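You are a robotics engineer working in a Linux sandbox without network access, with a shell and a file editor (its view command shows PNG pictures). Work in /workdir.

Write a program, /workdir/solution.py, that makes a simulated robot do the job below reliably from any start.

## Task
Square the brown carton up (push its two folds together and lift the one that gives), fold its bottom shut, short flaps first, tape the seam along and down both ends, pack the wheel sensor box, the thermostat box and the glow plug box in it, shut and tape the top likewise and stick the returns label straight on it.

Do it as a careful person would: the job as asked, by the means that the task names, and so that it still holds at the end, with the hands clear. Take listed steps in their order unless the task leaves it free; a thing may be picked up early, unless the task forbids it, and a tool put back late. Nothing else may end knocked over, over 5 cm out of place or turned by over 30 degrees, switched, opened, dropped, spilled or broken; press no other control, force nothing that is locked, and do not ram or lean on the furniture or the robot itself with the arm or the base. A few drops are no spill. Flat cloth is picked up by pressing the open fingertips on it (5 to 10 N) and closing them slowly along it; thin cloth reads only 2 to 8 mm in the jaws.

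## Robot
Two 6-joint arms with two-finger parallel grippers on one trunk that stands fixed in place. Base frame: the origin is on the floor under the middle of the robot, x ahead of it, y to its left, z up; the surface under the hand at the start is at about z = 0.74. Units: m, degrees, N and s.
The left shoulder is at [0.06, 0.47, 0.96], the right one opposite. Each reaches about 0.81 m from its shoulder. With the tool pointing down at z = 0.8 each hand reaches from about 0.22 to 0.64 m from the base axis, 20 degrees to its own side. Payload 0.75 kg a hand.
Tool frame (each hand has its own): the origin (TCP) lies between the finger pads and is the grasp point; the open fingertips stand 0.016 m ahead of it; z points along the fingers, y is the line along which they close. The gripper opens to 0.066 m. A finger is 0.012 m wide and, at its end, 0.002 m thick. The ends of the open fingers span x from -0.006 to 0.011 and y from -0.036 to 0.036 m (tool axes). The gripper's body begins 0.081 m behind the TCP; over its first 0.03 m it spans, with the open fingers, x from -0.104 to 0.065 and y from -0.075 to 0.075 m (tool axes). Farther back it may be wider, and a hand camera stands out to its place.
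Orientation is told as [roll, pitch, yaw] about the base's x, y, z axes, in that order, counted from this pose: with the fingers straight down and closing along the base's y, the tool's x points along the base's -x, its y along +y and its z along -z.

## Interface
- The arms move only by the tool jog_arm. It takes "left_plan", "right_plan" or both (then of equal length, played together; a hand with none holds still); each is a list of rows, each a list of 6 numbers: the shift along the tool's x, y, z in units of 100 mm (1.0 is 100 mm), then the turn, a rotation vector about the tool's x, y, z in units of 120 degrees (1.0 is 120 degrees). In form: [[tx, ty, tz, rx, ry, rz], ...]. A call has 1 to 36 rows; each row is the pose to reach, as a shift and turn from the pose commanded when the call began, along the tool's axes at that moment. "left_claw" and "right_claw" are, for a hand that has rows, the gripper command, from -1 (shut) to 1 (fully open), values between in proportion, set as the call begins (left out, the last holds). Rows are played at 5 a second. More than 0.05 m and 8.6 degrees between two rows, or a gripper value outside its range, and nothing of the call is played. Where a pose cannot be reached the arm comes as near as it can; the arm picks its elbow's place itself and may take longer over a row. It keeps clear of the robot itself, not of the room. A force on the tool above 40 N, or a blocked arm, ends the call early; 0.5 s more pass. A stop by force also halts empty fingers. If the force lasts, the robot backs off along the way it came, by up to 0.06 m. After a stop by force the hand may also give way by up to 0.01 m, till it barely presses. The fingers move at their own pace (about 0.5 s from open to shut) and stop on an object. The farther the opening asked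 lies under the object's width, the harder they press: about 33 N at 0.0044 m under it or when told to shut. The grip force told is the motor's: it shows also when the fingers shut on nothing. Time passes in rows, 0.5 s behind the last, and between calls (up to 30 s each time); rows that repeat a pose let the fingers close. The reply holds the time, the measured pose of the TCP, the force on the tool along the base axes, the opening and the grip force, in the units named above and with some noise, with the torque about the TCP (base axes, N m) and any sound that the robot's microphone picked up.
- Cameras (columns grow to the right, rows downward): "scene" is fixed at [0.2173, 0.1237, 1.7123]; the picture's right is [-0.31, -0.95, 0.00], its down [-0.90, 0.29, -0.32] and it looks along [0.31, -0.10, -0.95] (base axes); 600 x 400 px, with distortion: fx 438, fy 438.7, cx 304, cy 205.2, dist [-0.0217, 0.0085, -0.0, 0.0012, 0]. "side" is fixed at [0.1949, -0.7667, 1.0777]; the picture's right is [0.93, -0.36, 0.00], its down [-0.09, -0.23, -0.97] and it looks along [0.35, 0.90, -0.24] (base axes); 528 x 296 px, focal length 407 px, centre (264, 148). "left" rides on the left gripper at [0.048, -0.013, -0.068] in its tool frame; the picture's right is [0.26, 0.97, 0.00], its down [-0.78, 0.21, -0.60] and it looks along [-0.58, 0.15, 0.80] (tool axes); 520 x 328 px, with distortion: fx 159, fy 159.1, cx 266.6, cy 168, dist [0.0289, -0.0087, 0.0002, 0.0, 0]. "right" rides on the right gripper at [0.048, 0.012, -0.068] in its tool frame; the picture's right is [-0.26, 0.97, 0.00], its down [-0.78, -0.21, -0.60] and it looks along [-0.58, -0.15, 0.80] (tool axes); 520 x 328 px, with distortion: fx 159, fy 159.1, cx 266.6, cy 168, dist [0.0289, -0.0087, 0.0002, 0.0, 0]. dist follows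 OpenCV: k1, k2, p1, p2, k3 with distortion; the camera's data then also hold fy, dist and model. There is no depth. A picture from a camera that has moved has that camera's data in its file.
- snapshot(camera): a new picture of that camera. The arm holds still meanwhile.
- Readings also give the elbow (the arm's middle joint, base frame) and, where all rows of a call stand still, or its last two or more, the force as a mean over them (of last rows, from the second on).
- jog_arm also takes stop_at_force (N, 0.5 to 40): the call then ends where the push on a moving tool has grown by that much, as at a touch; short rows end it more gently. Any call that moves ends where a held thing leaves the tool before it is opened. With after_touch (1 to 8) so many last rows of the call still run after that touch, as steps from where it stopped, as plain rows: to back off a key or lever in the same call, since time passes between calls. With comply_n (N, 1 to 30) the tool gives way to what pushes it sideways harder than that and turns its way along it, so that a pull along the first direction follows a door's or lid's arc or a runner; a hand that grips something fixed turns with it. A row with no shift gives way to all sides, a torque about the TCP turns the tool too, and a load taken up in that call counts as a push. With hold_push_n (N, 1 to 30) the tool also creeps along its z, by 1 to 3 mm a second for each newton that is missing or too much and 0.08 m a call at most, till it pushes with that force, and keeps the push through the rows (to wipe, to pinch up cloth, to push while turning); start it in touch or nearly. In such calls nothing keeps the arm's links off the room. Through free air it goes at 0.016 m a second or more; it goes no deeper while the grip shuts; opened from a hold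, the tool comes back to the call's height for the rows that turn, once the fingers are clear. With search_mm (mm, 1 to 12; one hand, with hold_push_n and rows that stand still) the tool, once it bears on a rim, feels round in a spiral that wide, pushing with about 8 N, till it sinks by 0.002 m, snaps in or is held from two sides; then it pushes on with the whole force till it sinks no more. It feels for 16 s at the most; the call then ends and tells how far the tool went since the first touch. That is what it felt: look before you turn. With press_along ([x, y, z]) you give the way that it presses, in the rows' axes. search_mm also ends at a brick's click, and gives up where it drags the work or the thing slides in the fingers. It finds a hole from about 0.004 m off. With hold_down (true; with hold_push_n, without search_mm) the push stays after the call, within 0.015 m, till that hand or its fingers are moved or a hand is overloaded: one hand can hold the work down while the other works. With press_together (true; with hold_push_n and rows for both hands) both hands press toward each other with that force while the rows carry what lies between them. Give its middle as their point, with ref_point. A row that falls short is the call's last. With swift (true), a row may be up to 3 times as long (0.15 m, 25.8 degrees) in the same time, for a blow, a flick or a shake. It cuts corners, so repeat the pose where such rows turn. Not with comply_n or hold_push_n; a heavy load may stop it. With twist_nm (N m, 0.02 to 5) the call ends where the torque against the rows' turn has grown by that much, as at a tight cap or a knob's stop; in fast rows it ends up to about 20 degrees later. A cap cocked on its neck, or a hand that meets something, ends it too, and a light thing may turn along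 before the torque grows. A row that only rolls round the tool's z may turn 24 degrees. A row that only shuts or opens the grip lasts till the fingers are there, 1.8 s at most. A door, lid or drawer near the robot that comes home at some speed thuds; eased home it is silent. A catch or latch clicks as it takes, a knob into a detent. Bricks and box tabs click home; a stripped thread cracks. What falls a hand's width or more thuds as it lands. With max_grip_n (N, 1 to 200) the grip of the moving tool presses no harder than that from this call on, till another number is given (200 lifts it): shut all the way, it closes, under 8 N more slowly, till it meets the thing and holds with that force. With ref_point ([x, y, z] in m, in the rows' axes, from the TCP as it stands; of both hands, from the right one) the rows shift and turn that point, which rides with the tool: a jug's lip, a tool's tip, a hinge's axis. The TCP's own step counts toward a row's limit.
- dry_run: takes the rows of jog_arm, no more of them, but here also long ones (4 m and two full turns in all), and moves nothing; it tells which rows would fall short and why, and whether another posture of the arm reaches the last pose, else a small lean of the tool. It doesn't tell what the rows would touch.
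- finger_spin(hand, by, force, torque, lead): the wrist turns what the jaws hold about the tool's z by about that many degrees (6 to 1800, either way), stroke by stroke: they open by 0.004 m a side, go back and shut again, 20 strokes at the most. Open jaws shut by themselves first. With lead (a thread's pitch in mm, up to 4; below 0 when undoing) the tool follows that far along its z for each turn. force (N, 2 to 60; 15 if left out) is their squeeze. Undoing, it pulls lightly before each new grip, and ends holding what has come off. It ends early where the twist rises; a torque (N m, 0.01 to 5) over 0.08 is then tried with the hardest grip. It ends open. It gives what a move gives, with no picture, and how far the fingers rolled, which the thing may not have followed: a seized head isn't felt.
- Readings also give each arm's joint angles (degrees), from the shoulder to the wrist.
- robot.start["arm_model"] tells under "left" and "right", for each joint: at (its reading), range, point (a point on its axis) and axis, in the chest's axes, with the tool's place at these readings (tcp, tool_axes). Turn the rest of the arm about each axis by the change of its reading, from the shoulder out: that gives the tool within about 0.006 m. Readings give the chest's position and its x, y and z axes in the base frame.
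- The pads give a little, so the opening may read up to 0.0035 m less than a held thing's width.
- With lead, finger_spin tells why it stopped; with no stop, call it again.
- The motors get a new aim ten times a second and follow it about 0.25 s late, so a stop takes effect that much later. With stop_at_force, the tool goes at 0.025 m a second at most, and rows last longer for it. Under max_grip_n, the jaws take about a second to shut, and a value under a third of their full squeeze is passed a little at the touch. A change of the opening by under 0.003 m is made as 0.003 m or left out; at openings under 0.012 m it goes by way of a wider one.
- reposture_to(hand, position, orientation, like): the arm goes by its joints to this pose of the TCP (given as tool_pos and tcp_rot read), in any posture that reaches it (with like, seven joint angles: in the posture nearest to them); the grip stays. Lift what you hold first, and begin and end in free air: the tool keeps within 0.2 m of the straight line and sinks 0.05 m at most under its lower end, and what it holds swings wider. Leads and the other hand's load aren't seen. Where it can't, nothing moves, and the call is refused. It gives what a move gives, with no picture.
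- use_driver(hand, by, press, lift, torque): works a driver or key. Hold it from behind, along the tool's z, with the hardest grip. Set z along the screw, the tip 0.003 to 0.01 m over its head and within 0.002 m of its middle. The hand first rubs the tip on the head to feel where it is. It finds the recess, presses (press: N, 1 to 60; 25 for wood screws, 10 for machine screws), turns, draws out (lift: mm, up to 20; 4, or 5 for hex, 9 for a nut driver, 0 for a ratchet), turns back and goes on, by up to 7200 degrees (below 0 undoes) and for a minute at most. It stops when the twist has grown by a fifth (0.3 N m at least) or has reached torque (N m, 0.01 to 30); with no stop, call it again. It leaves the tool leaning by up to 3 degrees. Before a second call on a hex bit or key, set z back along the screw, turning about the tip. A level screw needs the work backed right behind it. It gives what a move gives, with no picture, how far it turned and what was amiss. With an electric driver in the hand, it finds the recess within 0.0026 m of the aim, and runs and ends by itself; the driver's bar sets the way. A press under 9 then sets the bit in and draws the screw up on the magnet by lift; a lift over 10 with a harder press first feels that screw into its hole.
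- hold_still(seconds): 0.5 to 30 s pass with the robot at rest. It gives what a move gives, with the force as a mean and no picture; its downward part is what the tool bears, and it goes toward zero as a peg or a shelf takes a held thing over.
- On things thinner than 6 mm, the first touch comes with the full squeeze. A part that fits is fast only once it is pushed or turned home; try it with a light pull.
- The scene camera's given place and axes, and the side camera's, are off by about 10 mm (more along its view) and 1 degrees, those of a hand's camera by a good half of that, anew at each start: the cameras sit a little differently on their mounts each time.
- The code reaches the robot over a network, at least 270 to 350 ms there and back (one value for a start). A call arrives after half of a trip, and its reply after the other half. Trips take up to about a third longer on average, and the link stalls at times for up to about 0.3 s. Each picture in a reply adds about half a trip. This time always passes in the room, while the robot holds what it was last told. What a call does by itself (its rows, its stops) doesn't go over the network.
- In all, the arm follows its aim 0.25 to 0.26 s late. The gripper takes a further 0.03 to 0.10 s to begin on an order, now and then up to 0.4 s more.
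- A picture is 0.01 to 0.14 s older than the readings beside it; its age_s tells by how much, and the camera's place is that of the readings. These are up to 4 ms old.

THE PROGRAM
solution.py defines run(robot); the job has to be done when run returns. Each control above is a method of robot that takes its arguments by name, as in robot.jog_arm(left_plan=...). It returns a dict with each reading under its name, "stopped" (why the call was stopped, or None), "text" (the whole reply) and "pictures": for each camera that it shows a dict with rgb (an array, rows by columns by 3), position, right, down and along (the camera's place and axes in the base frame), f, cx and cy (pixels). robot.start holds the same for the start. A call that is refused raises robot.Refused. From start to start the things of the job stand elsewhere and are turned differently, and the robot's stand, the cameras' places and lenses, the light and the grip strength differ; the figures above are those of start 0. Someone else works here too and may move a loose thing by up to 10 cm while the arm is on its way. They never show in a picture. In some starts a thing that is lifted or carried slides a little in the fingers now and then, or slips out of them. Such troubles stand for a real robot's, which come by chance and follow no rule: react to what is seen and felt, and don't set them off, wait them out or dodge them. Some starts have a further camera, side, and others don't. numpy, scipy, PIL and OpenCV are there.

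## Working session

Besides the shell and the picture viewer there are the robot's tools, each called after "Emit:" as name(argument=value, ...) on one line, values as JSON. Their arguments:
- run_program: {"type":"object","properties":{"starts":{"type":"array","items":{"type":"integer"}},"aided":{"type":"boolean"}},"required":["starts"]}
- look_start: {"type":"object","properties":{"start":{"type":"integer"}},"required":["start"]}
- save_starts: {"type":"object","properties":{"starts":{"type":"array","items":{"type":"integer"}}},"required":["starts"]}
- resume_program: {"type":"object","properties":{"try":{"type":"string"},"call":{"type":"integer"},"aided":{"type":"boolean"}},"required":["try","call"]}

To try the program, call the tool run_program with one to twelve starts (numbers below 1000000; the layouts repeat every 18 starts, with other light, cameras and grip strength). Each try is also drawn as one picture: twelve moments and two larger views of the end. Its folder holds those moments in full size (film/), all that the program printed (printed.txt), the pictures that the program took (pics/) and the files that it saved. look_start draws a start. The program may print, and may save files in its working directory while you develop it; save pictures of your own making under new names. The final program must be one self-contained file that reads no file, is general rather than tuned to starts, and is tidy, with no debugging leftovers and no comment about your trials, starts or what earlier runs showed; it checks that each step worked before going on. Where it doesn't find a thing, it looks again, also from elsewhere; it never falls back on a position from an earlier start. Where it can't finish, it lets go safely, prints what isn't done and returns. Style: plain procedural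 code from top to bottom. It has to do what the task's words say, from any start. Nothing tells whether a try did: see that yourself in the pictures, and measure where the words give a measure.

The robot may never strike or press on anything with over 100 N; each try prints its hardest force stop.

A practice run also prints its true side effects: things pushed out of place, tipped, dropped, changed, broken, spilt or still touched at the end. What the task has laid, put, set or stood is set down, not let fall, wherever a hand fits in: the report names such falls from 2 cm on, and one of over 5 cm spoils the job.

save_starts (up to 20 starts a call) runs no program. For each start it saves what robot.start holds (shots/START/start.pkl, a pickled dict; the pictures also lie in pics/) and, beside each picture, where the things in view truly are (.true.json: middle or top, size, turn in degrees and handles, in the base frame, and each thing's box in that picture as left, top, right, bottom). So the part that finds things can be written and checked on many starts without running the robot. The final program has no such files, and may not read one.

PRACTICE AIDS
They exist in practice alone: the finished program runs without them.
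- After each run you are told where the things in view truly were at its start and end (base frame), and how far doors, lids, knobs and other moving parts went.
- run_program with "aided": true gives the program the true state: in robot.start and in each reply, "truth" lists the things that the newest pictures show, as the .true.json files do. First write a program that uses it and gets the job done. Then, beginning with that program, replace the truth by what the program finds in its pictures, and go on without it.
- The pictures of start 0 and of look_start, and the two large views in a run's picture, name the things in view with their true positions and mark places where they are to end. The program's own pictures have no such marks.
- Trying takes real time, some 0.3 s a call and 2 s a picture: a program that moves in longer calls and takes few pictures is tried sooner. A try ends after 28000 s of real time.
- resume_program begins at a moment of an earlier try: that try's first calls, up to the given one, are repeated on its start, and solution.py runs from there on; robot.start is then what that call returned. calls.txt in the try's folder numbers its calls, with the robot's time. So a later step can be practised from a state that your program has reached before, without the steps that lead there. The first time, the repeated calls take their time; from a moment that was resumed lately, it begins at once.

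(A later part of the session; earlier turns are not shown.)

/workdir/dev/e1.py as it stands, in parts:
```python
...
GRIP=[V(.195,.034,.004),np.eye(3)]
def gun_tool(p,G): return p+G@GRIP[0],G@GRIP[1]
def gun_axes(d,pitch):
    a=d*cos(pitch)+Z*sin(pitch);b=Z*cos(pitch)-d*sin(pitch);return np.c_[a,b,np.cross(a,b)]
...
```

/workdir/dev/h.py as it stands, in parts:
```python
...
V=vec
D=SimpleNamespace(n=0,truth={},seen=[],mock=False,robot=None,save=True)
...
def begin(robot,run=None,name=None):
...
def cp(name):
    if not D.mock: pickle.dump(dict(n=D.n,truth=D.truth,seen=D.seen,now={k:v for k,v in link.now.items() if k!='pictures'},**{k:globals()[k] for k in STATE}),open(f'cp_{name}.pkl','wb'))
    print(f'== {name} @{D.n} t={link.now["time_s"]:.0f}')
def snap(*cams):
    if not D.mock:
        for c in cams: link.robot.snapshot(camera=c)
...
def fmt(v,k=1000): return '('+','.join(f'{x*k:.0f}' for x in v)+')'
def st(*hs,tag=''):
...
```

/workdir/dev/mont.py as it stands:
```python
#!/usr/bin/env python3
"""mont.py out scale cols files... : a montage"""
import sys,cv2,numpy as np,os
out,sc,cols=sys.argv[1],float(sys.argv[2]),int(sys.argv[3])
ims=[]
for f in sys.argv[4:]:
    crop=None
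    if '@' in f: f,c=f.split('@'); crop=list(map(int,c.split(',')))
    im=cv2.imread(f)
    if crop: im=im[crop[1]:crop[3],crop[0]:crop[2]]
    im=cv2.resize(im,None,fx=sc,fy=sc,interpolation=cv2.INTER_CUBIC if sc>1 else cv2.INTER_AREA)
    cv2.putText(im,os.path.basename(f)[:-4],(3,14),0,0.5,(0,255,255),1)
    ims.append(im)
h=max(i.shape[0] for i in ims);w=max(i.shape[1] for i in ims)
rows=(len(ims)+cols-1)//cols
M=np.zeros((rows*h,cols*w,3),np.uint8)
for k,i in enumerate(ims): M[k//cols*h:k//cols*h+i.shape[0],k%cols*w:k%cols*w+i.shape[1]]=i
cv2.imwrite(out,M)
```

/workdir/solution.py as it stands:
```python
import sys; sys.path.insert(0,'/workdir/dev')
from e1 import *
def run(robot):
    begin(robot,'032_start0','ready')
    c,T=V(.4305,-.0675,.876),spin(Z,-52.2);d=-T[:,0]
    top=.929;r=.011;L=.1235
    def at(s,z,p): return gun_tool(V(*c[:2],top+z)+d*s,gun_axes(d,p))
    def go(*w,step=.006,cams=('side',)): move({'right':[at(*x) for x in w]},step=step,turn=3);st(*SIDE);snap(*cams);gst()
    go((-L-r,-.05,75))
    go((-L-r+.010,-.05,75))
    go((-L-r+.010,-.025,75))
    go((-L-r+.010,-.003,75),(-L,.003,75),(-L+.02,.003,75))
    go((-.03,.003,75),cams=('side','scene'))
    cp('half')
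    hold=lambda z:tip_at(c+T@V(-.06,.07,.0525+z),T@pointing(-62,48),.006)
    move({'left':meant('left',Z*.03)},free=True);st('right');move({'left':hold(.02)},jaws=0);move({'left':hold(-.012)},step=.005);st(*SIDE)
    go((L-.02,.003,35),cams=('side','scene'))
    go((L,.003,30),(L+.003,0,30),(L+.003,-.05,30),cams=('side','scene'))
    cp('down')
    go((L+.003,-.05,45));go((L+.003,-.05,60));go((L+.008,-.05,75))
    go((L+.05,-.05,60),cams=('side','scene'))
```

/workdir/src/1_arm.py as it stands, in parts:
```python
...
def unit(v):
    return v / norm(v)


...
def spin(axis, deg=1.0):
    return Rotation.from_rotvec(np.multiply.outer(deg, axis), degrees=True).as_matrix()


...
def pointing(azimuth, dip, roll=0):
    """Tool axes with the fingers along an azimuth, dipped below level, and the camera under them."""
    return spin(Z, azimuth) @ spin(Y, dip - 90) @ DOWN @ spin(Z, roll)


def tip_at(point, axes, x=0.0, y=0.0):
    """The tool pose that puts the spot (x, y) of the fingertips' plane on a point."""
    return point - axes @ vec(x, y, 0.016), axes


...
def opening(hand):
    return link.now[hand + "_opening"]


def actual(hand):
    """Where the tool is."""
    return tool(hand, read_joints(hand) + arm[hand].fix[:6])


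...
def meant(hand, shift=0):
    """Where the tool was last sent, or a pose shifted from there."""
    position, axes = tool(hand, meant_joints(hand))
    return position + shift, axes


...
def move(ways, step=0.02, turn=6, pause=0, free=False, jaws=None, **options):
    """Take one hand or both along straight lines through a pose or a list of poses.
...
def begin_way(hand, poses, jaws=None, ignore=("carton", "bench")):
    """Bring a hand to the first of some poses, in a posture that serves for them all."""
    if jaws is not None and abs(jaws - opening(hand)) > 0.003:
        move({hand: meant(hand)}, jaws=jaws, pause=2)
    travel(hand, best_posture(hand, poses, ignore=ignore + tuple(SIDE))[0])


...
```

View /workdir/v/a.png

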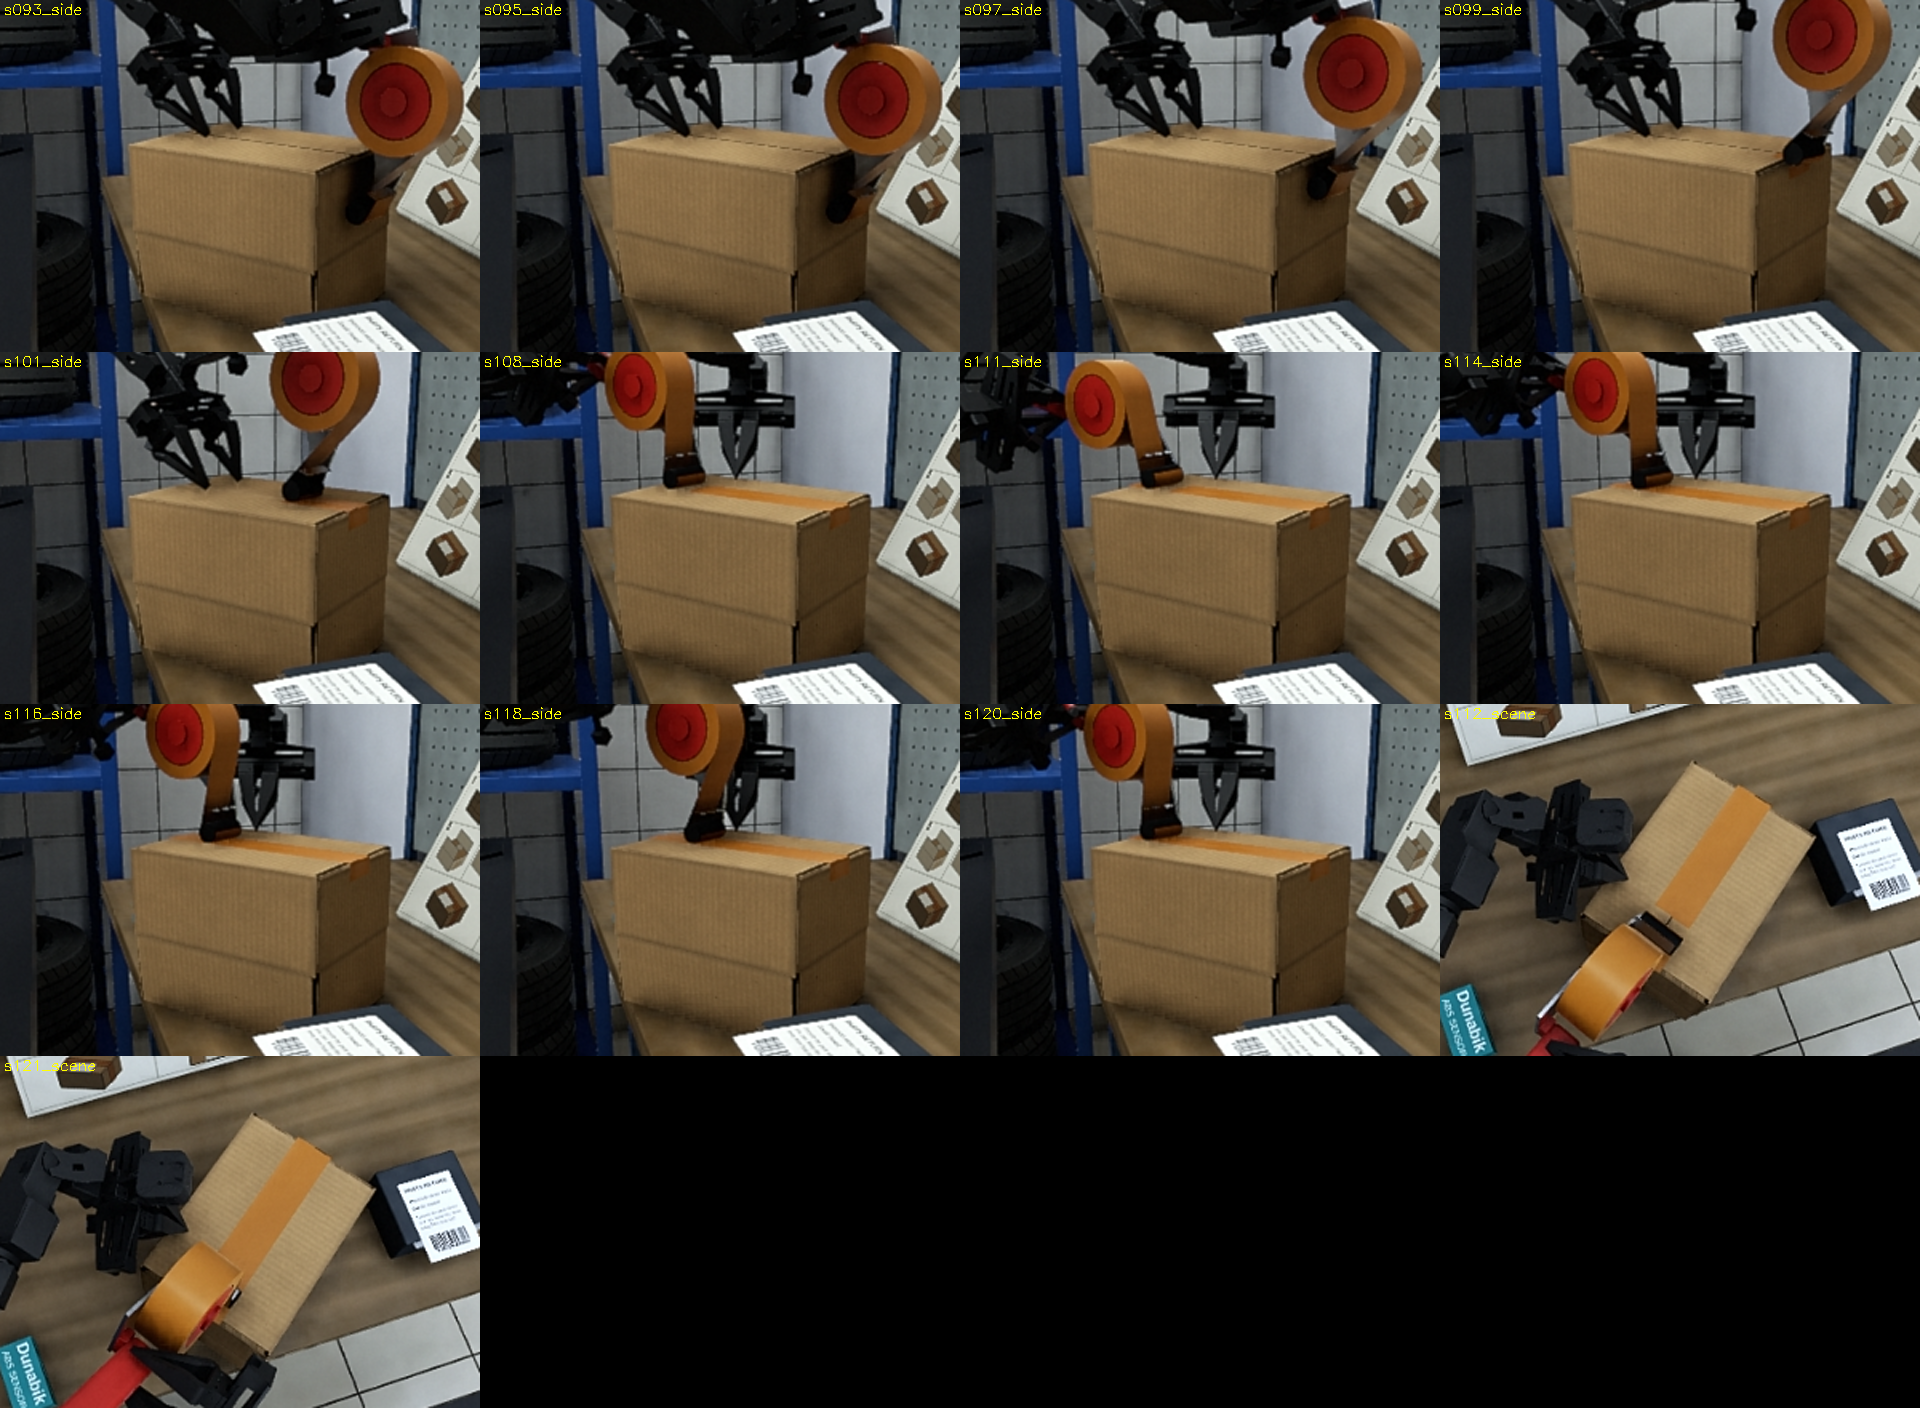

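```bash
cd /workdir && cp solution.py dev/e_tape.py; head -8 runs/033_start0/printed.txt; python dev/mont.py v/a.png 5 3 runs/032_start0/s089_side.png@270,110,380,210 runs/033_start0/s093_side.png@270,110,380,210 runs/033_start0/s095_side.png@270,110,380,210 runs/033_start0/s097_side.png@270,100,380,200 runs/033_start0/s099_side.png@270,80,380,180 runs/032_start0/s085_side.png@400,180,510,280
```

```text
[92] l:e=(0,-5,13) F=(0,0,10) o=60.3 r:e=(0,-2,0) F=(0,-2,-8) o=21.7 C=(361,-120,876) y-52 t90 w=89 b:94/93/90/89 t:1/?/?/-0
   roller (514,-175,879) gun centre (134,50,10) handle (227,34,21) 84 [-0.08, 0.28, -0.03]
[94] l:e=(0,-5,13) F=(1,2,10) o=60.3 r:e=(4,-6,1) F=(10,2,-9) o=21.7 C=(361,-120,876) y-52 t90 w=89 b:94/93/90/89 t:1/?/?/-0
   roller (515,-175,880) gun centre (134,50,11) handle (227,34,20) 85 [-0.08, -0.45, -0.03]
[96] l:e=(0,-5,13) F=(0,1,10) o=60.3 r:e=(3,-2,1) F=(4,-3,-11) o=21.7 C=(361,-120,876) y-52 t90 w=89 b:94/93/90/89 t:1/?/7/-0
   roller (515,-172,906) gun centre (133,50,11) handle (226,33,20) 85 [-0.11, -0.37, 0.08]
[98] ['heard: rip']
[98] l:e=(0,-5,13) F=(-0,0,12) o=60.3 r:e=(3,-6,7) F=(10,0,-2) o=21.7 C=(361,-120,876) y-52 t90 w=89 b:94/93/90/89 t:1/?/7/-0
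```

View /workdir/v/a.png

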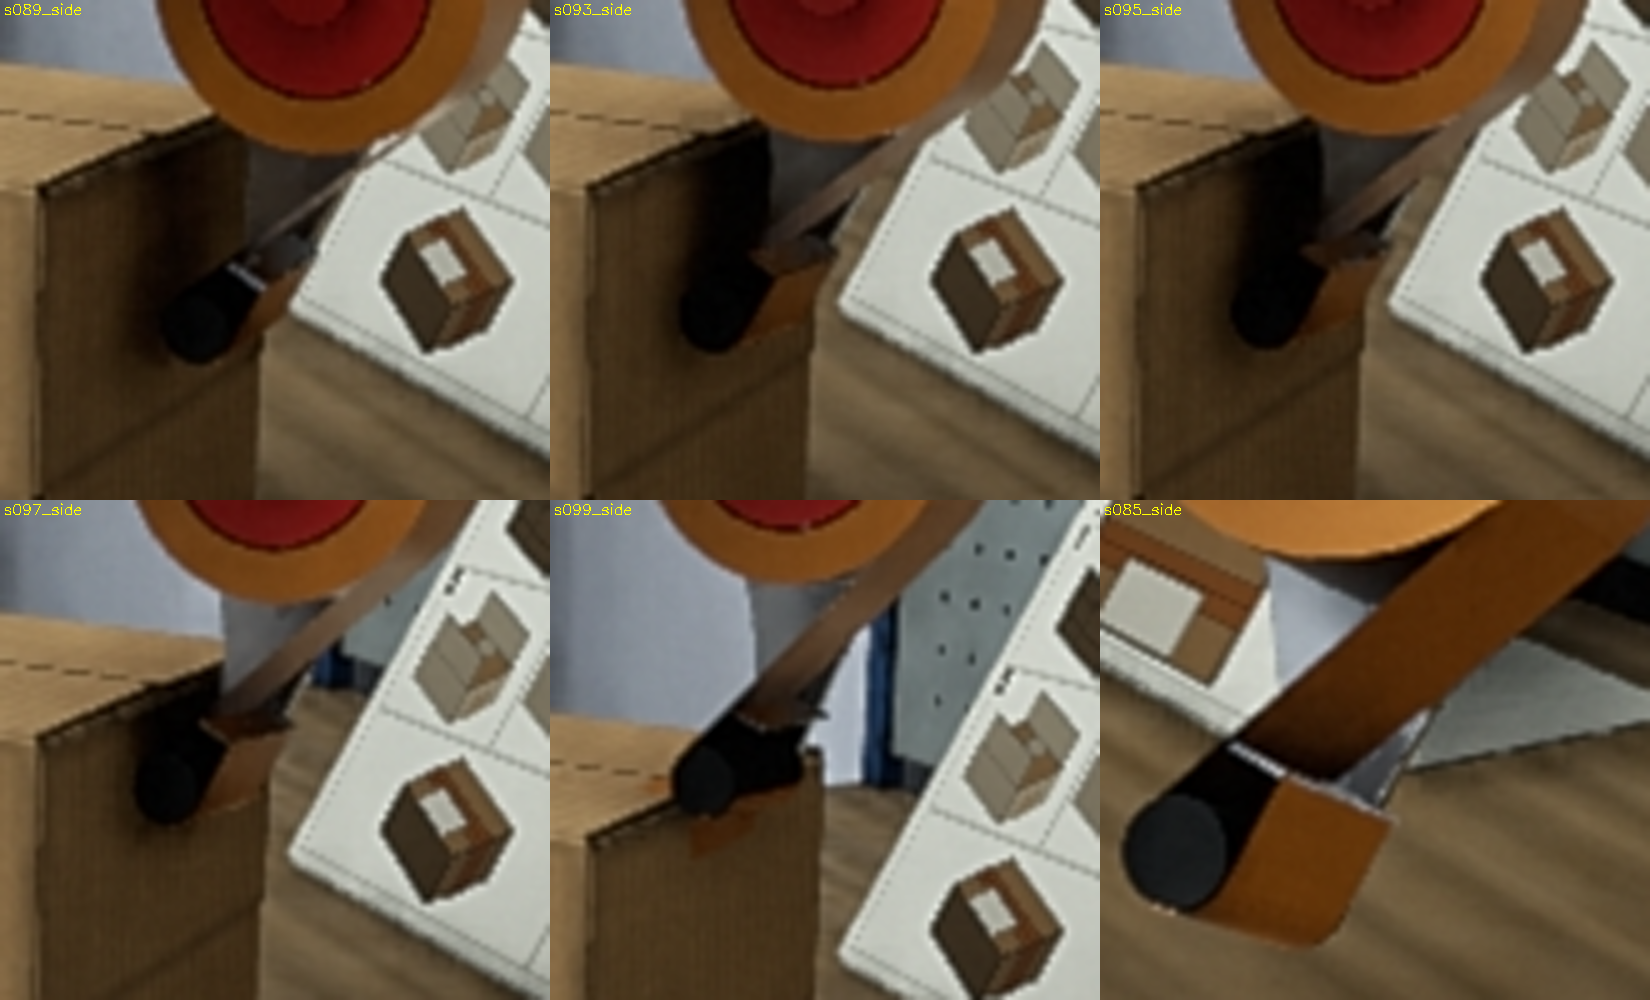

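```bash
cd /workdir
cat >> dev/e1.py <<'E'
def gunpose():
    """true roller centre and axes of the held gun"""
    t=D.truth['red tape gun'];G=actual('right')[1]@GRIP[1].T;m=V(*t['centre']);u=unit(V(*t['handles'][0])-m);n=G@unit(V(.0925,-.017,0))
    G=spin(np.degrees(np.cross(n,u)))@G;return m-G@V(.1415,.051,0),G
def regrip_from_truth():
    r,G=gunpose();p,R=actual('right');GRIP[:]=(p-r)@G,G.T@R
E
cat > solution.py <<'E'
import sys; sys.path.insert(0,'/workdir/dev')
from e1 import *
def run(robot):
    begin(robot,'032_start0','ready')
    c,T=V(.4305,-.0675,.929),spin(Z,-52.2);d=-T[:,0]
    r=.011;L=.1235
    def at(s,z,p): return gun_tool(c+Z*z+d*s,gun_axes(d,p))
    def go(*w,step=.006,cams=()):
        move({'right':[at(*x) for x in w]},step=step,turn=3);snap(*cams)
        if not D.mock:
            p,G=gunpose();p=p-c;print(D.n,'aim',fmt(w[-1][:2]),w[-1][2],'true',fmt([p@d,p[2],p@T[:,1]]),round(np.degrees(np.arctan2(G[2,0],G[:,0]@d))),'o',opening('right'),'e',fmt((actual('right')[0]-meant('right')[0])@np.c_[d,Z]),'M',round(V(*link.now['right_moment'])@T[:,1],2))
    go((-.15,-.055,90))
    for k in(-6,-3,0): go((-L-r+k/1000,-.055,90))
    if not D.mock: regrip_from_truth();print(GRIP)
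    for k in(0,4,8): go((-L-r+k/1000,-.055,90))
    go((-L-r+.008,-.03,90),cams=('side',))
    go((-L-r+.008,-.003,90));go((-L,.006,88));go((-L+.02,.006,85),cams=('side',))
    go((-.03,.006,80),cams=('scene',))
    hold=lambda z:tip_at(c+T@V(-.06,.07,z),T@pointing(-62,48),.006)
    move({'left':meant('left',Z*.03)},free=True);st('right');move({'left':hold(.02)},jaws=0);move({'left':hold(-.012)},step=.005)
    go((.05,.006,50));go((L-.02,.003,30))
    cp('edge')
    go((L,.003,25));go((L+.01,.003,25));go((L+.02,.003,25));go((L+.02,-.01,25));go((L+.008,-.02,25));go((L+.003,-.04,25));go((L+.003,-.06,25),cams=('side','scene'))
    cp('down')
    for p in(35,45,55,65): go((L+.005,-.06,p))
    go((L+.05,-.06,60),cams=('side','scene'))
E
python dev/mock.py 2>&1 | tail -40
```

```text
MOCK [21, 9] other arm right -0.0
MOCK [21, 9] other arm right -0.009
== edge @108 t=38
== down @115 t=49
```

Emit:
resume_program(try="032_start0", call=91, aided=true)

```text
start 0: the program ran to its end; ended at 371 s after 36 calls; force stops 0; side effects: returns carton back bottom is still touched; returns gun is still touched; picture: runs/034_start0/film.png
truly, at the start (base frame, m): brown carton middle [0.48, 0.065, 0.742], turned -90.0 degrees; wheel sensor box middle [0.374, 0.247, 0.758], turned -176.0 degrees; brown carton inside top [0.435, 0.065, 0.828], turned -90.0 degrees; thermostat box middle [0.511, 0.342, 0.76], turned -53.0 degrees; glow plug box middle [0.623, 0.282, 0.754], turned 59.0 degrees; returns label middle [0.405, -0.33, 0.815], turned -90.0 degrees; brown carton back bottom flap middle [0.386, -0.105, 0.752], turned to 0.0 degrees (shut 90.0, open 0.0); brown carton right bottom flap middle [0.39, -0.14, 0.745], turned to -0.0 degrees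 (shut 90.0, open 0.0); brown carton front bottom flap middle [0.386, 0.065, 0.742], turned to 0.0 degrees (shut 90.0, open 0.0); brown carton back wall middle [0.48, -0.105, 0.752], turned to 178.0 degrees (shut 90.0, open 0.0); brown carton left bottom flap middle [0.39, 0.1, 0.749], turned to 0.0 degrees (shut 90.0, open 0.0); brown carton left wall middle [0.48, 0.1, 0.749], turned to 2.0 degrees (shut 90.0, open 0.0); brown carton back top flap middle [0.574, -0.105, 0.752], turned to 0.0 degrees (shut 90.0, open 0.0); brown carton right top flap middle [0.57, -0.14, 0.745], turned to -0.0 degrees (shut 90.0, open 0.0); brown carton front top flap middle [0.574, 0.065, 0.742], turned to 0.0 degrees (shut 90.0, open 0.0); brown carton left top flap middle [0.57, 0.1, 0.749], turned to 0.0 degrees (shut 90.0, open 0.0)
truly, at the end (base frame, m): brown carton middle [0.363, -0.12, 0.876], turned -51.0 degrees; wheel sensor box middle [0.373, 0.264, 0.758], turned -176.0 degrees; brown carton inside top [0.431, -0.065, 0.921], turned -51.0 degrees; thermostat box middle [0.511, 0.342, 0.76], turned -53.0 degrees; glow plug box middle [0.623, 0.288, 0.754], turned 59.0 degrees; returns label middle [0.405, -0.33, 0.815], turned -90.0 degrees; brown carton back bottom flap middle [0.467, -0.041, 0.927], turned to 90.0 degrees (shut 90.0, open 0.0); red tape gun middle [0.31, 0.087, 1.016], turned -55.0 degrees; brown carton left bottom flap middle [0.382, -0.006, 0.921], turned to 93.5 degrees (shut 90.0, open 0.0); brown carton back wall middle [0.501, -0.014, 0.876], turned to 91.3 degrees (shut 90.0, open 0.0); brown carton left wall middle [0.356, 0.028, 0.876], turned to 88.7 degrees (shut 90.0, open 0.0); brown carton front bottom flap middle [0.397, -0.093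, 0.927], turned to 90.0 degrees (shut 90.0, open 0.0); brown carton right bottom flap middle [0.482, -0.128, 0.921], turned to 93.4 degrees (shut 90.0, open 0.0); brown carton left top flap middle [0.356, 0.028, 0.787], turned to 1.3 degrees (shut 90.0, open 0.0); brown carton right wall middle [0.508, -0.162, 0.876], turned to 88.7 degrees (shut 90.0, open 0.0); brown carton front top flap middle [0.364, -0.119, 0.783], turned to 2.1 degrees (shut 90.0, open 0.0)
truly, parts that move: brown carton back bottom flap turns from 90 (shut) to 0 (open) degrees: 0 at the start, 0 to 90.4 on the way, 90 at the end; brown carton right bottom flap turns from 90 (shut) to 0 (open) degrees: -0 at the start, -0 to 93.4 on the way, 93.4 at the end; brown carton front bottom flap turns from 90 (shut) to 0 (open) degrees: 0 at the start, 0 to 90.4 on the way, 90 at the end; brown carton back wall turns from 90 (shut) to 0 (open) degrees: 178 at the start, 91.3 to 178 on the way, 91.3 at the end; brown carton left bottom flap turns from 90 (shut) to 0 (open) degrees: 0 at the start, 0 to 93.6 on the way, 93.5 at the end; brown carton left wall turns from 90 (shut) to 0 (open) degrees: 2 at the start, 2 to 88.7 on the way, 88.7 at the end; brown carton back top flap turns from 90 (shut) to 0 (open) degrees: 0 at the start, 0 to 0 on the way, 0 at the end; brown carton right top flap turns from 90 (shut) to 0 (open) degrees: -0 at the start, -0 to -0 on the way, -0 at the end
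92 aim (-150,-55) 90 true (-150,-58,2) 90 o 0.0217 e (-1,5) M 0.09
93 aim (-140,-55) 90 true (-139,-63,-1) 90 o 0.0217 e (-1,-0) M 0.09
94 aim (-138,-55) 90 true (-138,-64,-3) 90 o 0.0217 e (-1,-1) M 0.05
95 aim (-134,-55) 90 true (-136,-63,-2) 90 o 0.0217 e (-2,-1) M -0.13
[array([ 0.1894,  0.0375, -0.0093]), array([[-0.9946, -0.0071,  0.1032],
       [ 0.0051, -0.9998, -0.0193],
       [ 0.1033, -0.0187,  0.9945]])]
96 aim (-134,-55) 90 true (-136,-55,3) 90 o 0.0217 e (-0,0) M -0.01
97 aim (-130,-55) 90 true (-135,-55,1) 89 o 0.0217 e (-3,1) M -0.23
98 aim (-126,-55) 90 true (-136,-56,2) 88 o 0.0217 e (-4,0) M -0.39
100 aim (-126,-30) 90 true (-137,-30,1) 88 o 0.0217 e (-3,2) M -0.36
101 aim (-126,-3) 90 true (-136,-1,2) 88 o 0.0217 e (-2,3) M -0.24
102 aim (-124,6) 88 true (-128,8,2) 87 o 0.0217 e (-2,3) M -0.11
104 aim (-104,6) 85 true (-105,11,0) 84 o 0.0217 e (0,6) M 0.09
[105] ['heard: rip']
106 aim (-30,6) 80 true (-33,11,5) 80 o 0.0217 e (0,5) M 0.12
[107] r:e=(-0,0,5) F=(-5,-6,-2) o=21.7 C=(361,-117,876) y-52 t90 w=89 b:94/93/90/90 t:1/?/3/?
[110] ['heard: rip, rip']
110 aim (50,6) 50 true (48,11,4) 50 o 0.0217 e (-0,3) M 0.06
111 aim (104,3) 30 true (99,11,3) 29 o 0.0217 e (-0,3) M -0.02
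== edge @111 t=344
[112] ['heard: snap']
112 aim (124,3) 25 true (117,12,2) 24 o 0.0217 e (-2,2) M 0.01
113 aim (134,3) 25 true (130,7,2) 24 o 0.0217 e (-0,-1) M 0.25
114 aim (144,3) 25 true (140,5,3) 25 o 0.0217 e (-1,-2) M 0.23
115 aim (144,-10) 25 true (138,-10,3) 25 o 0.0217 e (-1,-3) M 0.34
[116] ['heard: rip']
116 aim (132,-20) 25 true (138,-26,1) 27 o 0.0217 e (7,-3) M 0.73
[117] ['heard: rip']
117 aim (126,-40) 25 true (136,-47,-1) 28 o 0.0217 e (8,-2) M 0.86
120 aim (126,-60) 25 true (136,-66,-1) 28 o 0.0217 e (7,-1) M 0.84
== down @120 t=356
121 aim (128,-60) 35 true (137,-69,-0) 38 o 0.022 e (5,-4) M 0.7
122 aim (128,-60) 45 true (136,-69,0) 48 o 0.022 e (5,-5) M 0.64
[123] ['heard: snap']
123 aim (128,-60) 55 true (145,-60,-2) 58 o 0.022 e (11,4) M 0.69
124 aim (128,-60) 65 true (151,-52,-6) 69 o 0.022 e (13,11) M 0.77
127 aim (174,-60) 60 true (178,-62,-3) 63 o 0.022 e (-2,1) M 0.22
```

```bash
cd /workdir && python dev/mont.py v/a.png 1.6 4 $(for f in runs/034_start0/s*_side.png; do echo $f@80,40,380,260; done) $(for f in runs/034_start0/s*_scene.png; do echo $f@200,100,500,320; done)
```

```text
(no output)
```

View /workdir/v/a.png

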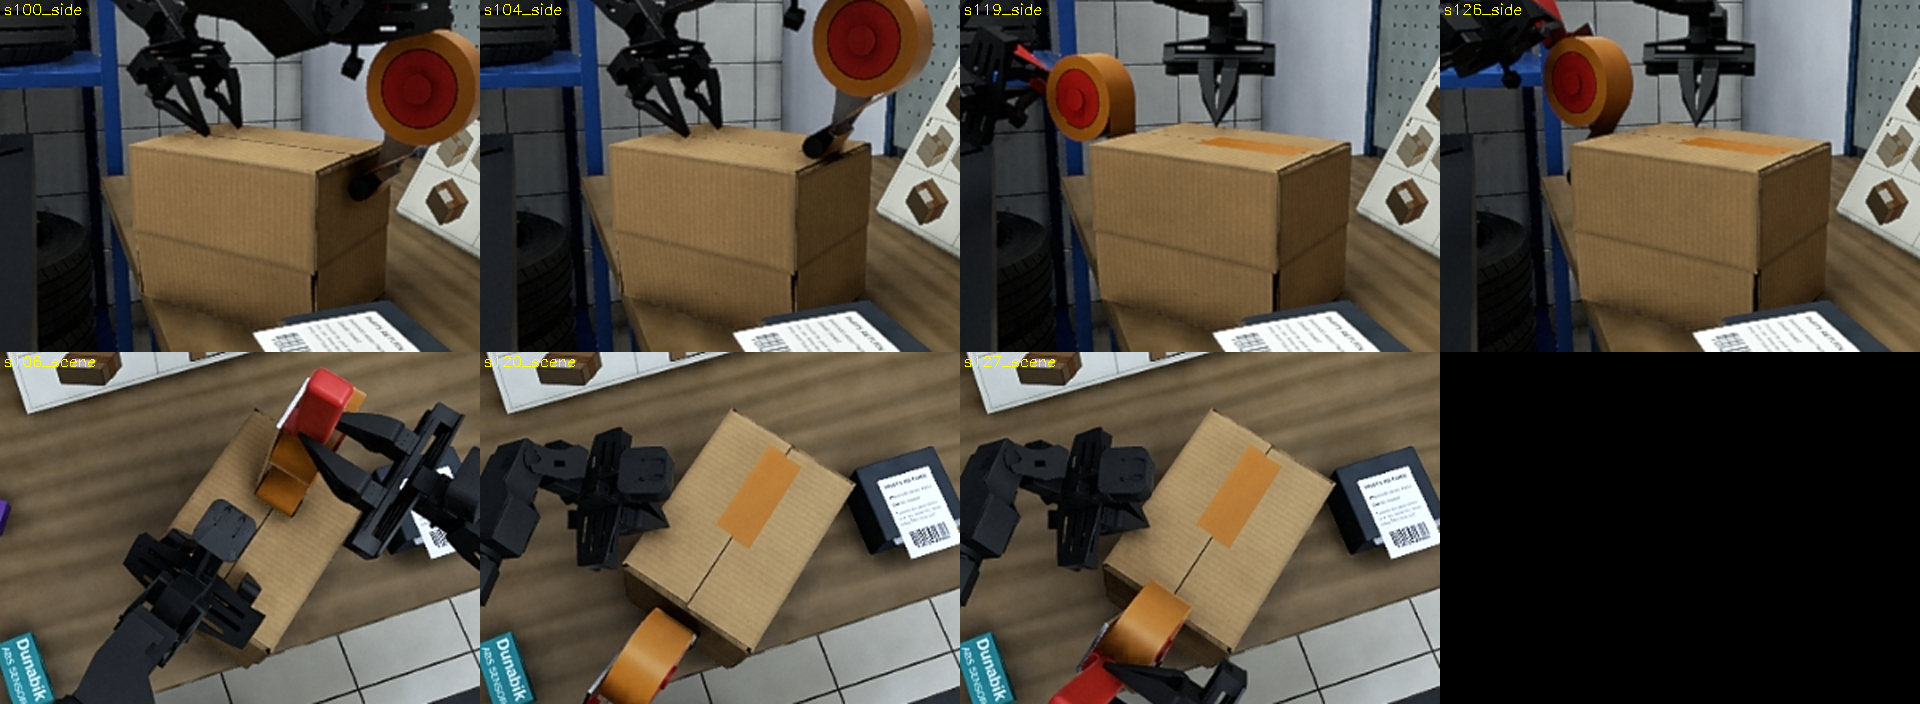

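```bash
cd /workdir
cat > solution.py <<'E'
import sys; sys.path.insert(0,'/workdir/dev')
from e1 import *
def run(robot):
    begin(robot,'032_start0','ready')
    c,T=V(.4305,-.0675,.929),spin(Z,-52.2);d=-T[:,0]
    r=.012;L=.1235
    def at(s,z,n,p,F,off=0):
        N=Z*cos(n)+d*sin(n);q=c+Z*z+d*s+N*(r+off);g,R=gun_tool(q,gun_axes(d,p))
        return g-N*F*V(.0014,.0014,.001),spin(np.cross(q-g,N*F),-5)@R
    def go(*w,step=.006,cams=()):
        move({'right':[at(*x) for x in w]},step=step,turn=3);snap(*cams)
        if not D.mock:
            p,G=gunpose();p=p-c;print(D.n,'aim',fmt(w[-1][:2]),w[-1][2:5],'true',fmt([p@d,p[2],p@T[:,1]]),round(np.degrees(np.arctan2(G[2,0],G[:,0]@d))),'o',opening('right'),'e',fmt((actual('right')[0]-meant('right')[0])@np.c_[d,Z]),'M',round(V(*link.now['right_moment'])@T[:,1],2))
    go((-L,-.06,-90,95,0,.015))
    if not D.mock: regrip_from_truth()
    go((-L,-.06,-90,95,0,.005));cp('wall')
    for F in(2,3,4,5): go((-L,-.06,-90,95,F))
    go((-L,-.03,-90,95,5),cams=('side',))
    go((-L,0,-90,95,5));go((-L,0,-60,92,5),(-L,0,-30,88,6),(-L,0,0,85,7),cams=('side',))
    go((-.03,0,0,80,7),cams=('scene',))
    hold=lambda z:tip_at(c+T@V(-.06,.07,z),T@pointing(-62,48),.006)
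    move({'left':meant('left',Z*.03)},free=True);move({'left':hold(.02)},jaws=0);move({'left':hold(-.012)},step=.005)
    go((.05,0,0,60,7));go((L,0,0,40,7))
    cp('edge')
    go((L,0,30,35,6));go((L,0,60,30,6));go((L,0,90,25,6));go((L,-.03,90,25,6));go((L,-.06,90,25,6),cams=('side','scene'))
    cp('down')
    for p in(35,45,50,55,60): go((L,-.06,90,p,3))
    go((L,-.06,90,50,0,.04),(L,.05,90,50,0,.04),(-L,.05,90,80,0,0),cams=('side','scene'))
    move({'left':meant('left',Z*.03)},free=True);begin_way('left',[(c+d*.2+Z*.03,T@pointing(0,60))],.066);snap('left','scene');st()
E
python dev/mock.py 2>&1 | tail -40
```

```text
== wall @93 t=4
MOCK [23, 11] other arm right -0.001
MOCK [23, 11] other arm right -0.007
== edge @106 t=38
== down @111 t=46
MOCK [28, 11] other arm right -0.0
```

Emit:
resume_program(try="032_start0", call=91, aided=true)

```text
start 0: the program ran to its end; ended at 397 s after 41 calls; force stops 0; side effects: returns gun is still touched; picture: runs/035_start0/film.png
truly, at the start (base frame, m): brown carton middle [0.48, 0.065, 0.742], turned -90.0 degrees; wheel sensor box middle [0.374, 0.247, 0.758], turned -176.0 degrees; brown carton inside top [0.435, 0.065, 0.828], turned -90.0 degrees; thermostat box middle [0.511, 0.342, 0.76], turned -53.0 degrees; glow plug box middle [0.623, 0.282, 0.754], turned 59.0 degrees; returns label middle [0.405, -0.33, 0.815], turned -90.0 degrees; brown carton back bottom flap middle [0.386, -0.105, 0.752], turned to 0.0 degrees (shut 90.0, open 0.0); brown carton right bottom flap middle [0.39, -0.14, 0.745], turned to -0.0 degrees (shut 90.0, open 0.0); brown carton front bottom flap middle [0.386, 0.065, 0.742], turned to 0.0 degrees (shut 90.0, open 0.0); brown carton back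 wall middle [0.48, -0.105, 0.752], turned to 178.0 degrees (shut 90.0, open 0.0); brown carton left bottom flap middle [0.39, 0.1, 0.749], turned to 0.0 degrees (shut 90.0, open 0.0); brown carton left wall middle [0.48, 0.1, 0.749], turned to 2.0 degrees (shut 90.0, open 0.0); brown carton back top flap middle [0.574, -0.105, 0.752], turned to 0.0 degrees (shut 90.0, open 0.0); brown carton right top flap middle [0.57, -0.14, 0.745], turned to -0.0 degrees (shut 90.0, open 0.0); brown carton front top flap middle [0.574, 0.065, 0.742], turned to 0.0 degrees (shut 90.0, open 0.0); brown carton left top flap middle [0.57, 0.1, 0.749], turned to 0.0 degrees (shut 90.0, open 0.0)
truly, at the end (base frame, m): brown carton middle [0.364, -0.118, 0.876], turned -51.0 degrees; wheel sensor box middle [0.373, 0.264, 0.758], turned -176.0 degrees; brown carton inside top [0.432, -0.064, 0.921], turned -51.0 degrees; thermostat box middle [0.511, 0.342, 0.76], turned -53.0 degrees; glow plug box middle [0.623, 0.288, 0.754], turned 59.0 degrees; returns label middle [0.405, -0.33, 0.815], turned -90.0 degrees; red tape gun middle [0.513, -0.172, 1.125], turned -31.0 degrees; brown carton left wall middle [0.357, 0.03, 0.876], turned to 88.8 degrees (shut 90.0, open 0.0); brown carton left bottom flap middle [0.383, -0.004, 0.921], turned to 93.6 degrees (shut 90.0, open 0.0); brown carton left top flap middle [0.357, 0.029, 0.787], turned to 1.3 degrees (shut 90.0, open 0.0); brown carton front bottom flap middle [0.398, -0.091, 0.927], turned to 90.4 degrees (shut 90.0, open 0.0); brown carton back bottom flap middle [0.468, -0.039, 0.927], turned to 90.4 degrees (shut 90.0, open 0.0); brown carton back wall middle [0.502, -0.012, 0.876], turned to 91.2 degrees (shut 90.0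, open 0.0); brown carton right bottom flap middle [0.483, -0.126, 0.921], turned to 93.4 degrees (shut 90.0, open 0.0); brown carton front top flap middle [0.365, -0.117, 0.783], turned to 1.7 degrees (shut 90.0, open 0.0); brown carton back top flap middle [0.501, -0.012, 0.783], turned to 0.3 degrees (shut 90.0, open 0.0)
truly, parts that move: brown carton back bottom flap turns from 90 (shut) to 0 (open) degrees: 0 at the start, 0 to 90.4 on the way, 90.4 at the end; brown carton right bottom flap turns from 90 (shut) to 0 (open) degrees: -0 at the start, -0 to 93.4 on the way, 93.4 at the end; brown carton front bottom flap turns from 90 (shut) to 0 (open) degrees: 0 at the start, 0 to 90.4 on the way, 90.4 at the end; brown carton back wall turns from 90 (shut) to 0 (open) degrees: 178 at the start, 91.1 to 178 on the way, 91.2 at the end; brown carton left bottom flap turns from 90 (shut) to 0 (open) degrees: 0 at the start, 0 to 93.6 on the way, 93.6 at the end; brown carton left wall turns from 90 (shut) to 0 (open) degrees: 2 at the start, 2 to 88.9 on the way, 88.8 at the end; brown carton back top flap turns from 90 (shut) to 0 (open) degrees: 0 at the start, 0 to 0.3 on the way, 0.3 at the end; brown carton right top flap turns from 90 (shut) to 0 (open) degrees: -0 at the start, -0 to -0 on the way, -0 at the end
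92 aim (-124,-60) (-90, 95, 0) true (-150,-64,2) 95 o 0.0217 e (-0,4) M 0.06
93 aim (-124,-60) (-90, 95, 0) true (-141,-58,3) 95 o 0.0217 e (-1,2) M 0.08
== wall @93 t=306
94 aim (-124,-60) (-90, 95, 2) true (-137,-59,2) 95 o 0.0217 e (-5,0) M -0.44
95 aim (-124,-60) (-90, 95, 3) true (-136,-60,2) 95 o 0.0217 e (-6,-0) M -0.61
96 aim (-124,-60) (-90, 95, 4) true (-136,-60,0) 96 o 0.0217 e (-8,-0) M -0.67
97 aim (-124,-60) (-90, 95, 5) true (-136,-60,2) 95 o 0.0217 e (-8,0) M -0.85
[98] ['heard: rip']
99 aim (-124,-30) (-90, 95, 5) true (-135,-30,2) 95 o 0.0217 e (-6,2) M -0.72
100 aim (-124,0) (-90, 95, 5) true (-128,6,4) 96 o 0.0217 e (-3,6) M -0.35
102 aim (-124,0) (0, 85, 7) true (-129,4,-2) 83 o 0.0217 e (0,0) M 0.02
[103] ['heard: rip']
104 aim (-30,0) (0, 80, 7) true (-35,11,4) 79 o 0.0217 e (0,7) M 0.12
[108] ['heard: snap, rip']
108 aim (50,0) (0, 60, 7) true (47,12,3) 61 o 0.0217 e (-2,6) M -0.06
[109] ['heard: snap, rip, rip']
109 aim (124,0) (0, 40, 7) true (131,5,3) 44 o 0.0217 e (1,3) M 0.16
== edge @109 t=343
110 aim (124,0) (30, 35, 6) true (130,4,-0) 37 o 0.0217 e (3,1) M 0.33
111 aim (124,0) (60, 30, 6) true (121,11,2) 29 o 0.0217 e (0,1) M 0.14
112 aim (124,0) (90, 25, 6) true (117,11,-1) 22 o 0.0217 e (-1,-2) M 0.27
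113 aim (124,-30) (90, 25, 6) true (111,10,2) 16 o 0.0217 e (2,10) M -0.84
[114] ['heard: rip']
116 aim (124,-60) (90, 25, 6) true (99,11,6) 6 o 0.0238 e (3,11) M -1.12
== down @116 t=353
117 aim (124,-60) (90, 35, 3) true (94,11,10) 17 o 0.0241 e (3,18) M -1.11
118 aim (124,-60) (90, 45, 3) true (82,11,11) 25 o 0.0246 e (3,22) M -1.04
[119] ['heard: rip']
119 aim (124,-60) (90, 50, 3) true (78,11,12) 30 o 0.0249 e (3,25) M -1.13
120 aim (124,-60) (90, 55, 3) true (70,13,12) 33 o 0.0249 e (3,27) M -1.2
121 aim (124,-60) (90, 60, 3) true (67,11,13) 37 o 0.0255 e (4,30) M -1.24
[122] ['heard: rip']
[123] ['heard: snap']
126 aim (-124,50) (90, 80, 0) true (-96,50,7) 85 o 0.0226 e (1,4) M 0.13
[132] C=(364,-118,876) y-51 t90 w=89 b:94/93/90/90 t:1/?/2/0
```

```bash
cd /workdir && python dev/mont.py v/a.png 1.6 4 $(for f in runs/035_start0/s*_side.png; do echo $f@80,40,380,260; done) $(for f in runs/035_start0/s*_scene.png; do echo $f@200,100,500,320; done | tail -3) $(ls runs/035_start0/s*_left.png)@100,0,400,220
```

```text
(no output)
```

View /workdir/v/a.png

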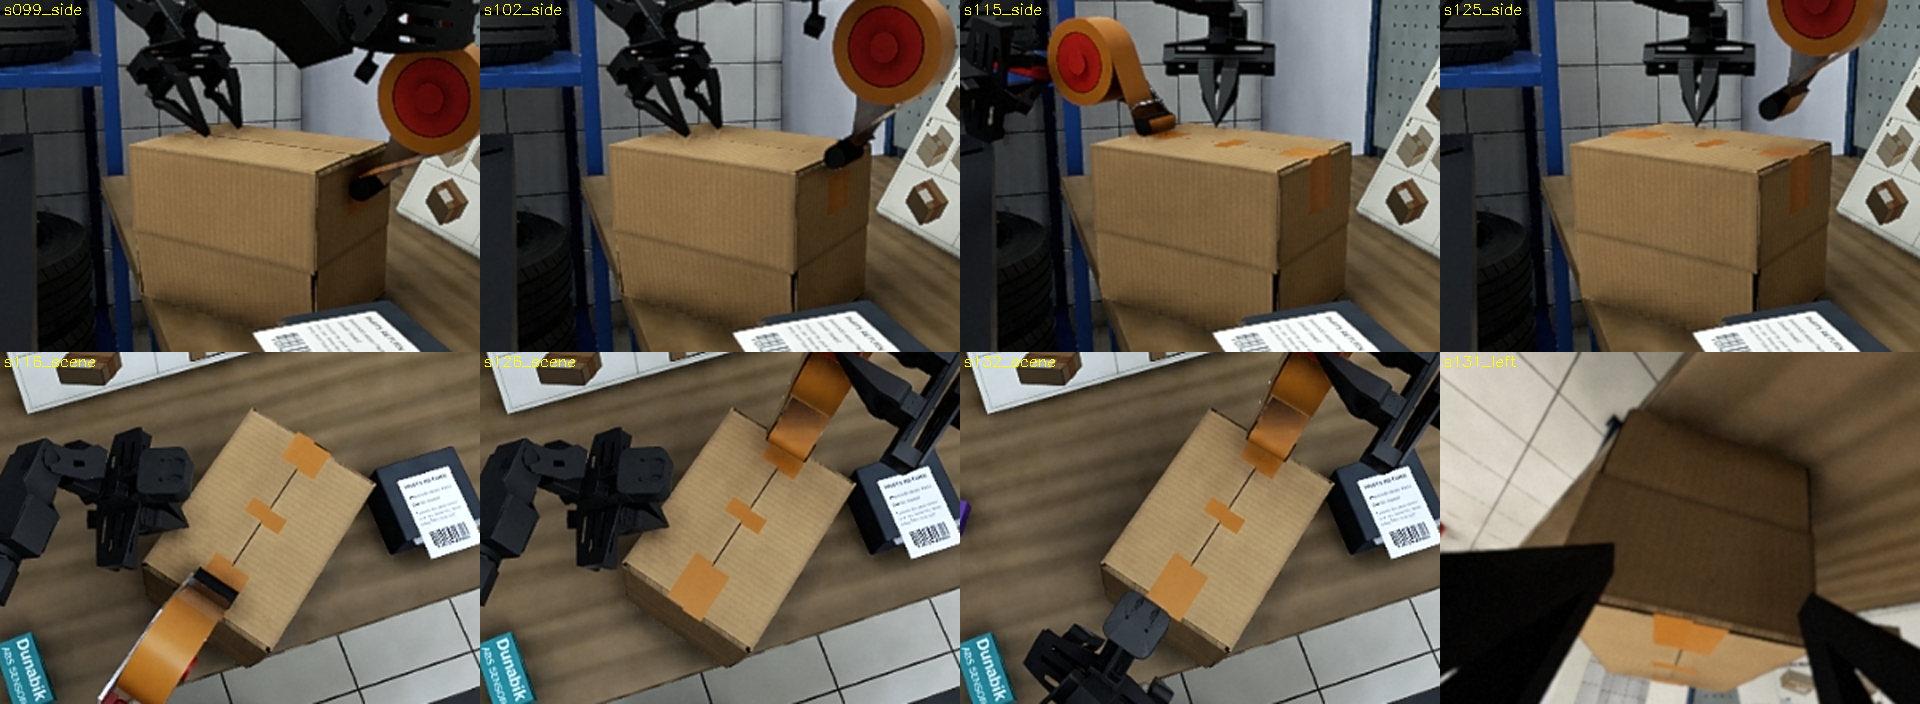

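```bash
cd /workdir
python - <<'E'
s=open('solution.py').read()
i=s.index("    for F in(2,3,4,5)")
s=s[:i]+'''    go((-L,-.06,-90,95,5),(-L,-.004,-90,95,5))
    go((-L+.008,0,-45,90,5),(-L+.012,0,0,85,15))
    go((-.03,0,0,80,15),cams=('side',))
    hold=lambda z:tip_at(c+T@V(-.06,.07,z),T@pointing(-62,48),.006)
    move({'left':meant('left',Z*.03)},free=True);move({'left':hold(.02)},jaws=0);move({'left':hold(-.012)},step=.005)
    go((-.03,0,0,80,0,.005),(.0,0,0,80,0,.005),cams=('side',));go((0,0,0,80,15))
    go((L,0,0,78,15))
    cp('edge')
    go((L,0,45,75,0),(L,0,80,60,0,.004),(L,-.015,90,30,0,.004),cams=('side',));go((L,-.015,90,30,6));go((L,-.06,90,30,6),cams=('scene',))
    cp('down')
    for p in(40,45,50,55,60): go((L,-.06,90,p,3))
    go((L,-.06,90,50,0,.04),(L,.05,90,50,0,.04),(-L-.1,.05,90,80,0,0),cams=('side',),step=.02)
    move({'left':meant('left',Z*.03)},free=True);begin_way('left',[(c+d*.14+Z*.02,T@pointing(0,30))],.066);snap('left','scene');st()
    cp('taped')
'''
open('solution.py','w').write(s)
E
python dev/mock.py 2>&1 | tail -40
```

```text
== wall @93 t=4
MOCK [23, 11] other arm right -0.001
== edge @102 t=31
MOCK [25, 11] other arm right -0.005
== down @105 t=42
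MOCK [28, 11] other arm right -0.003
== taped @115 t=68
```

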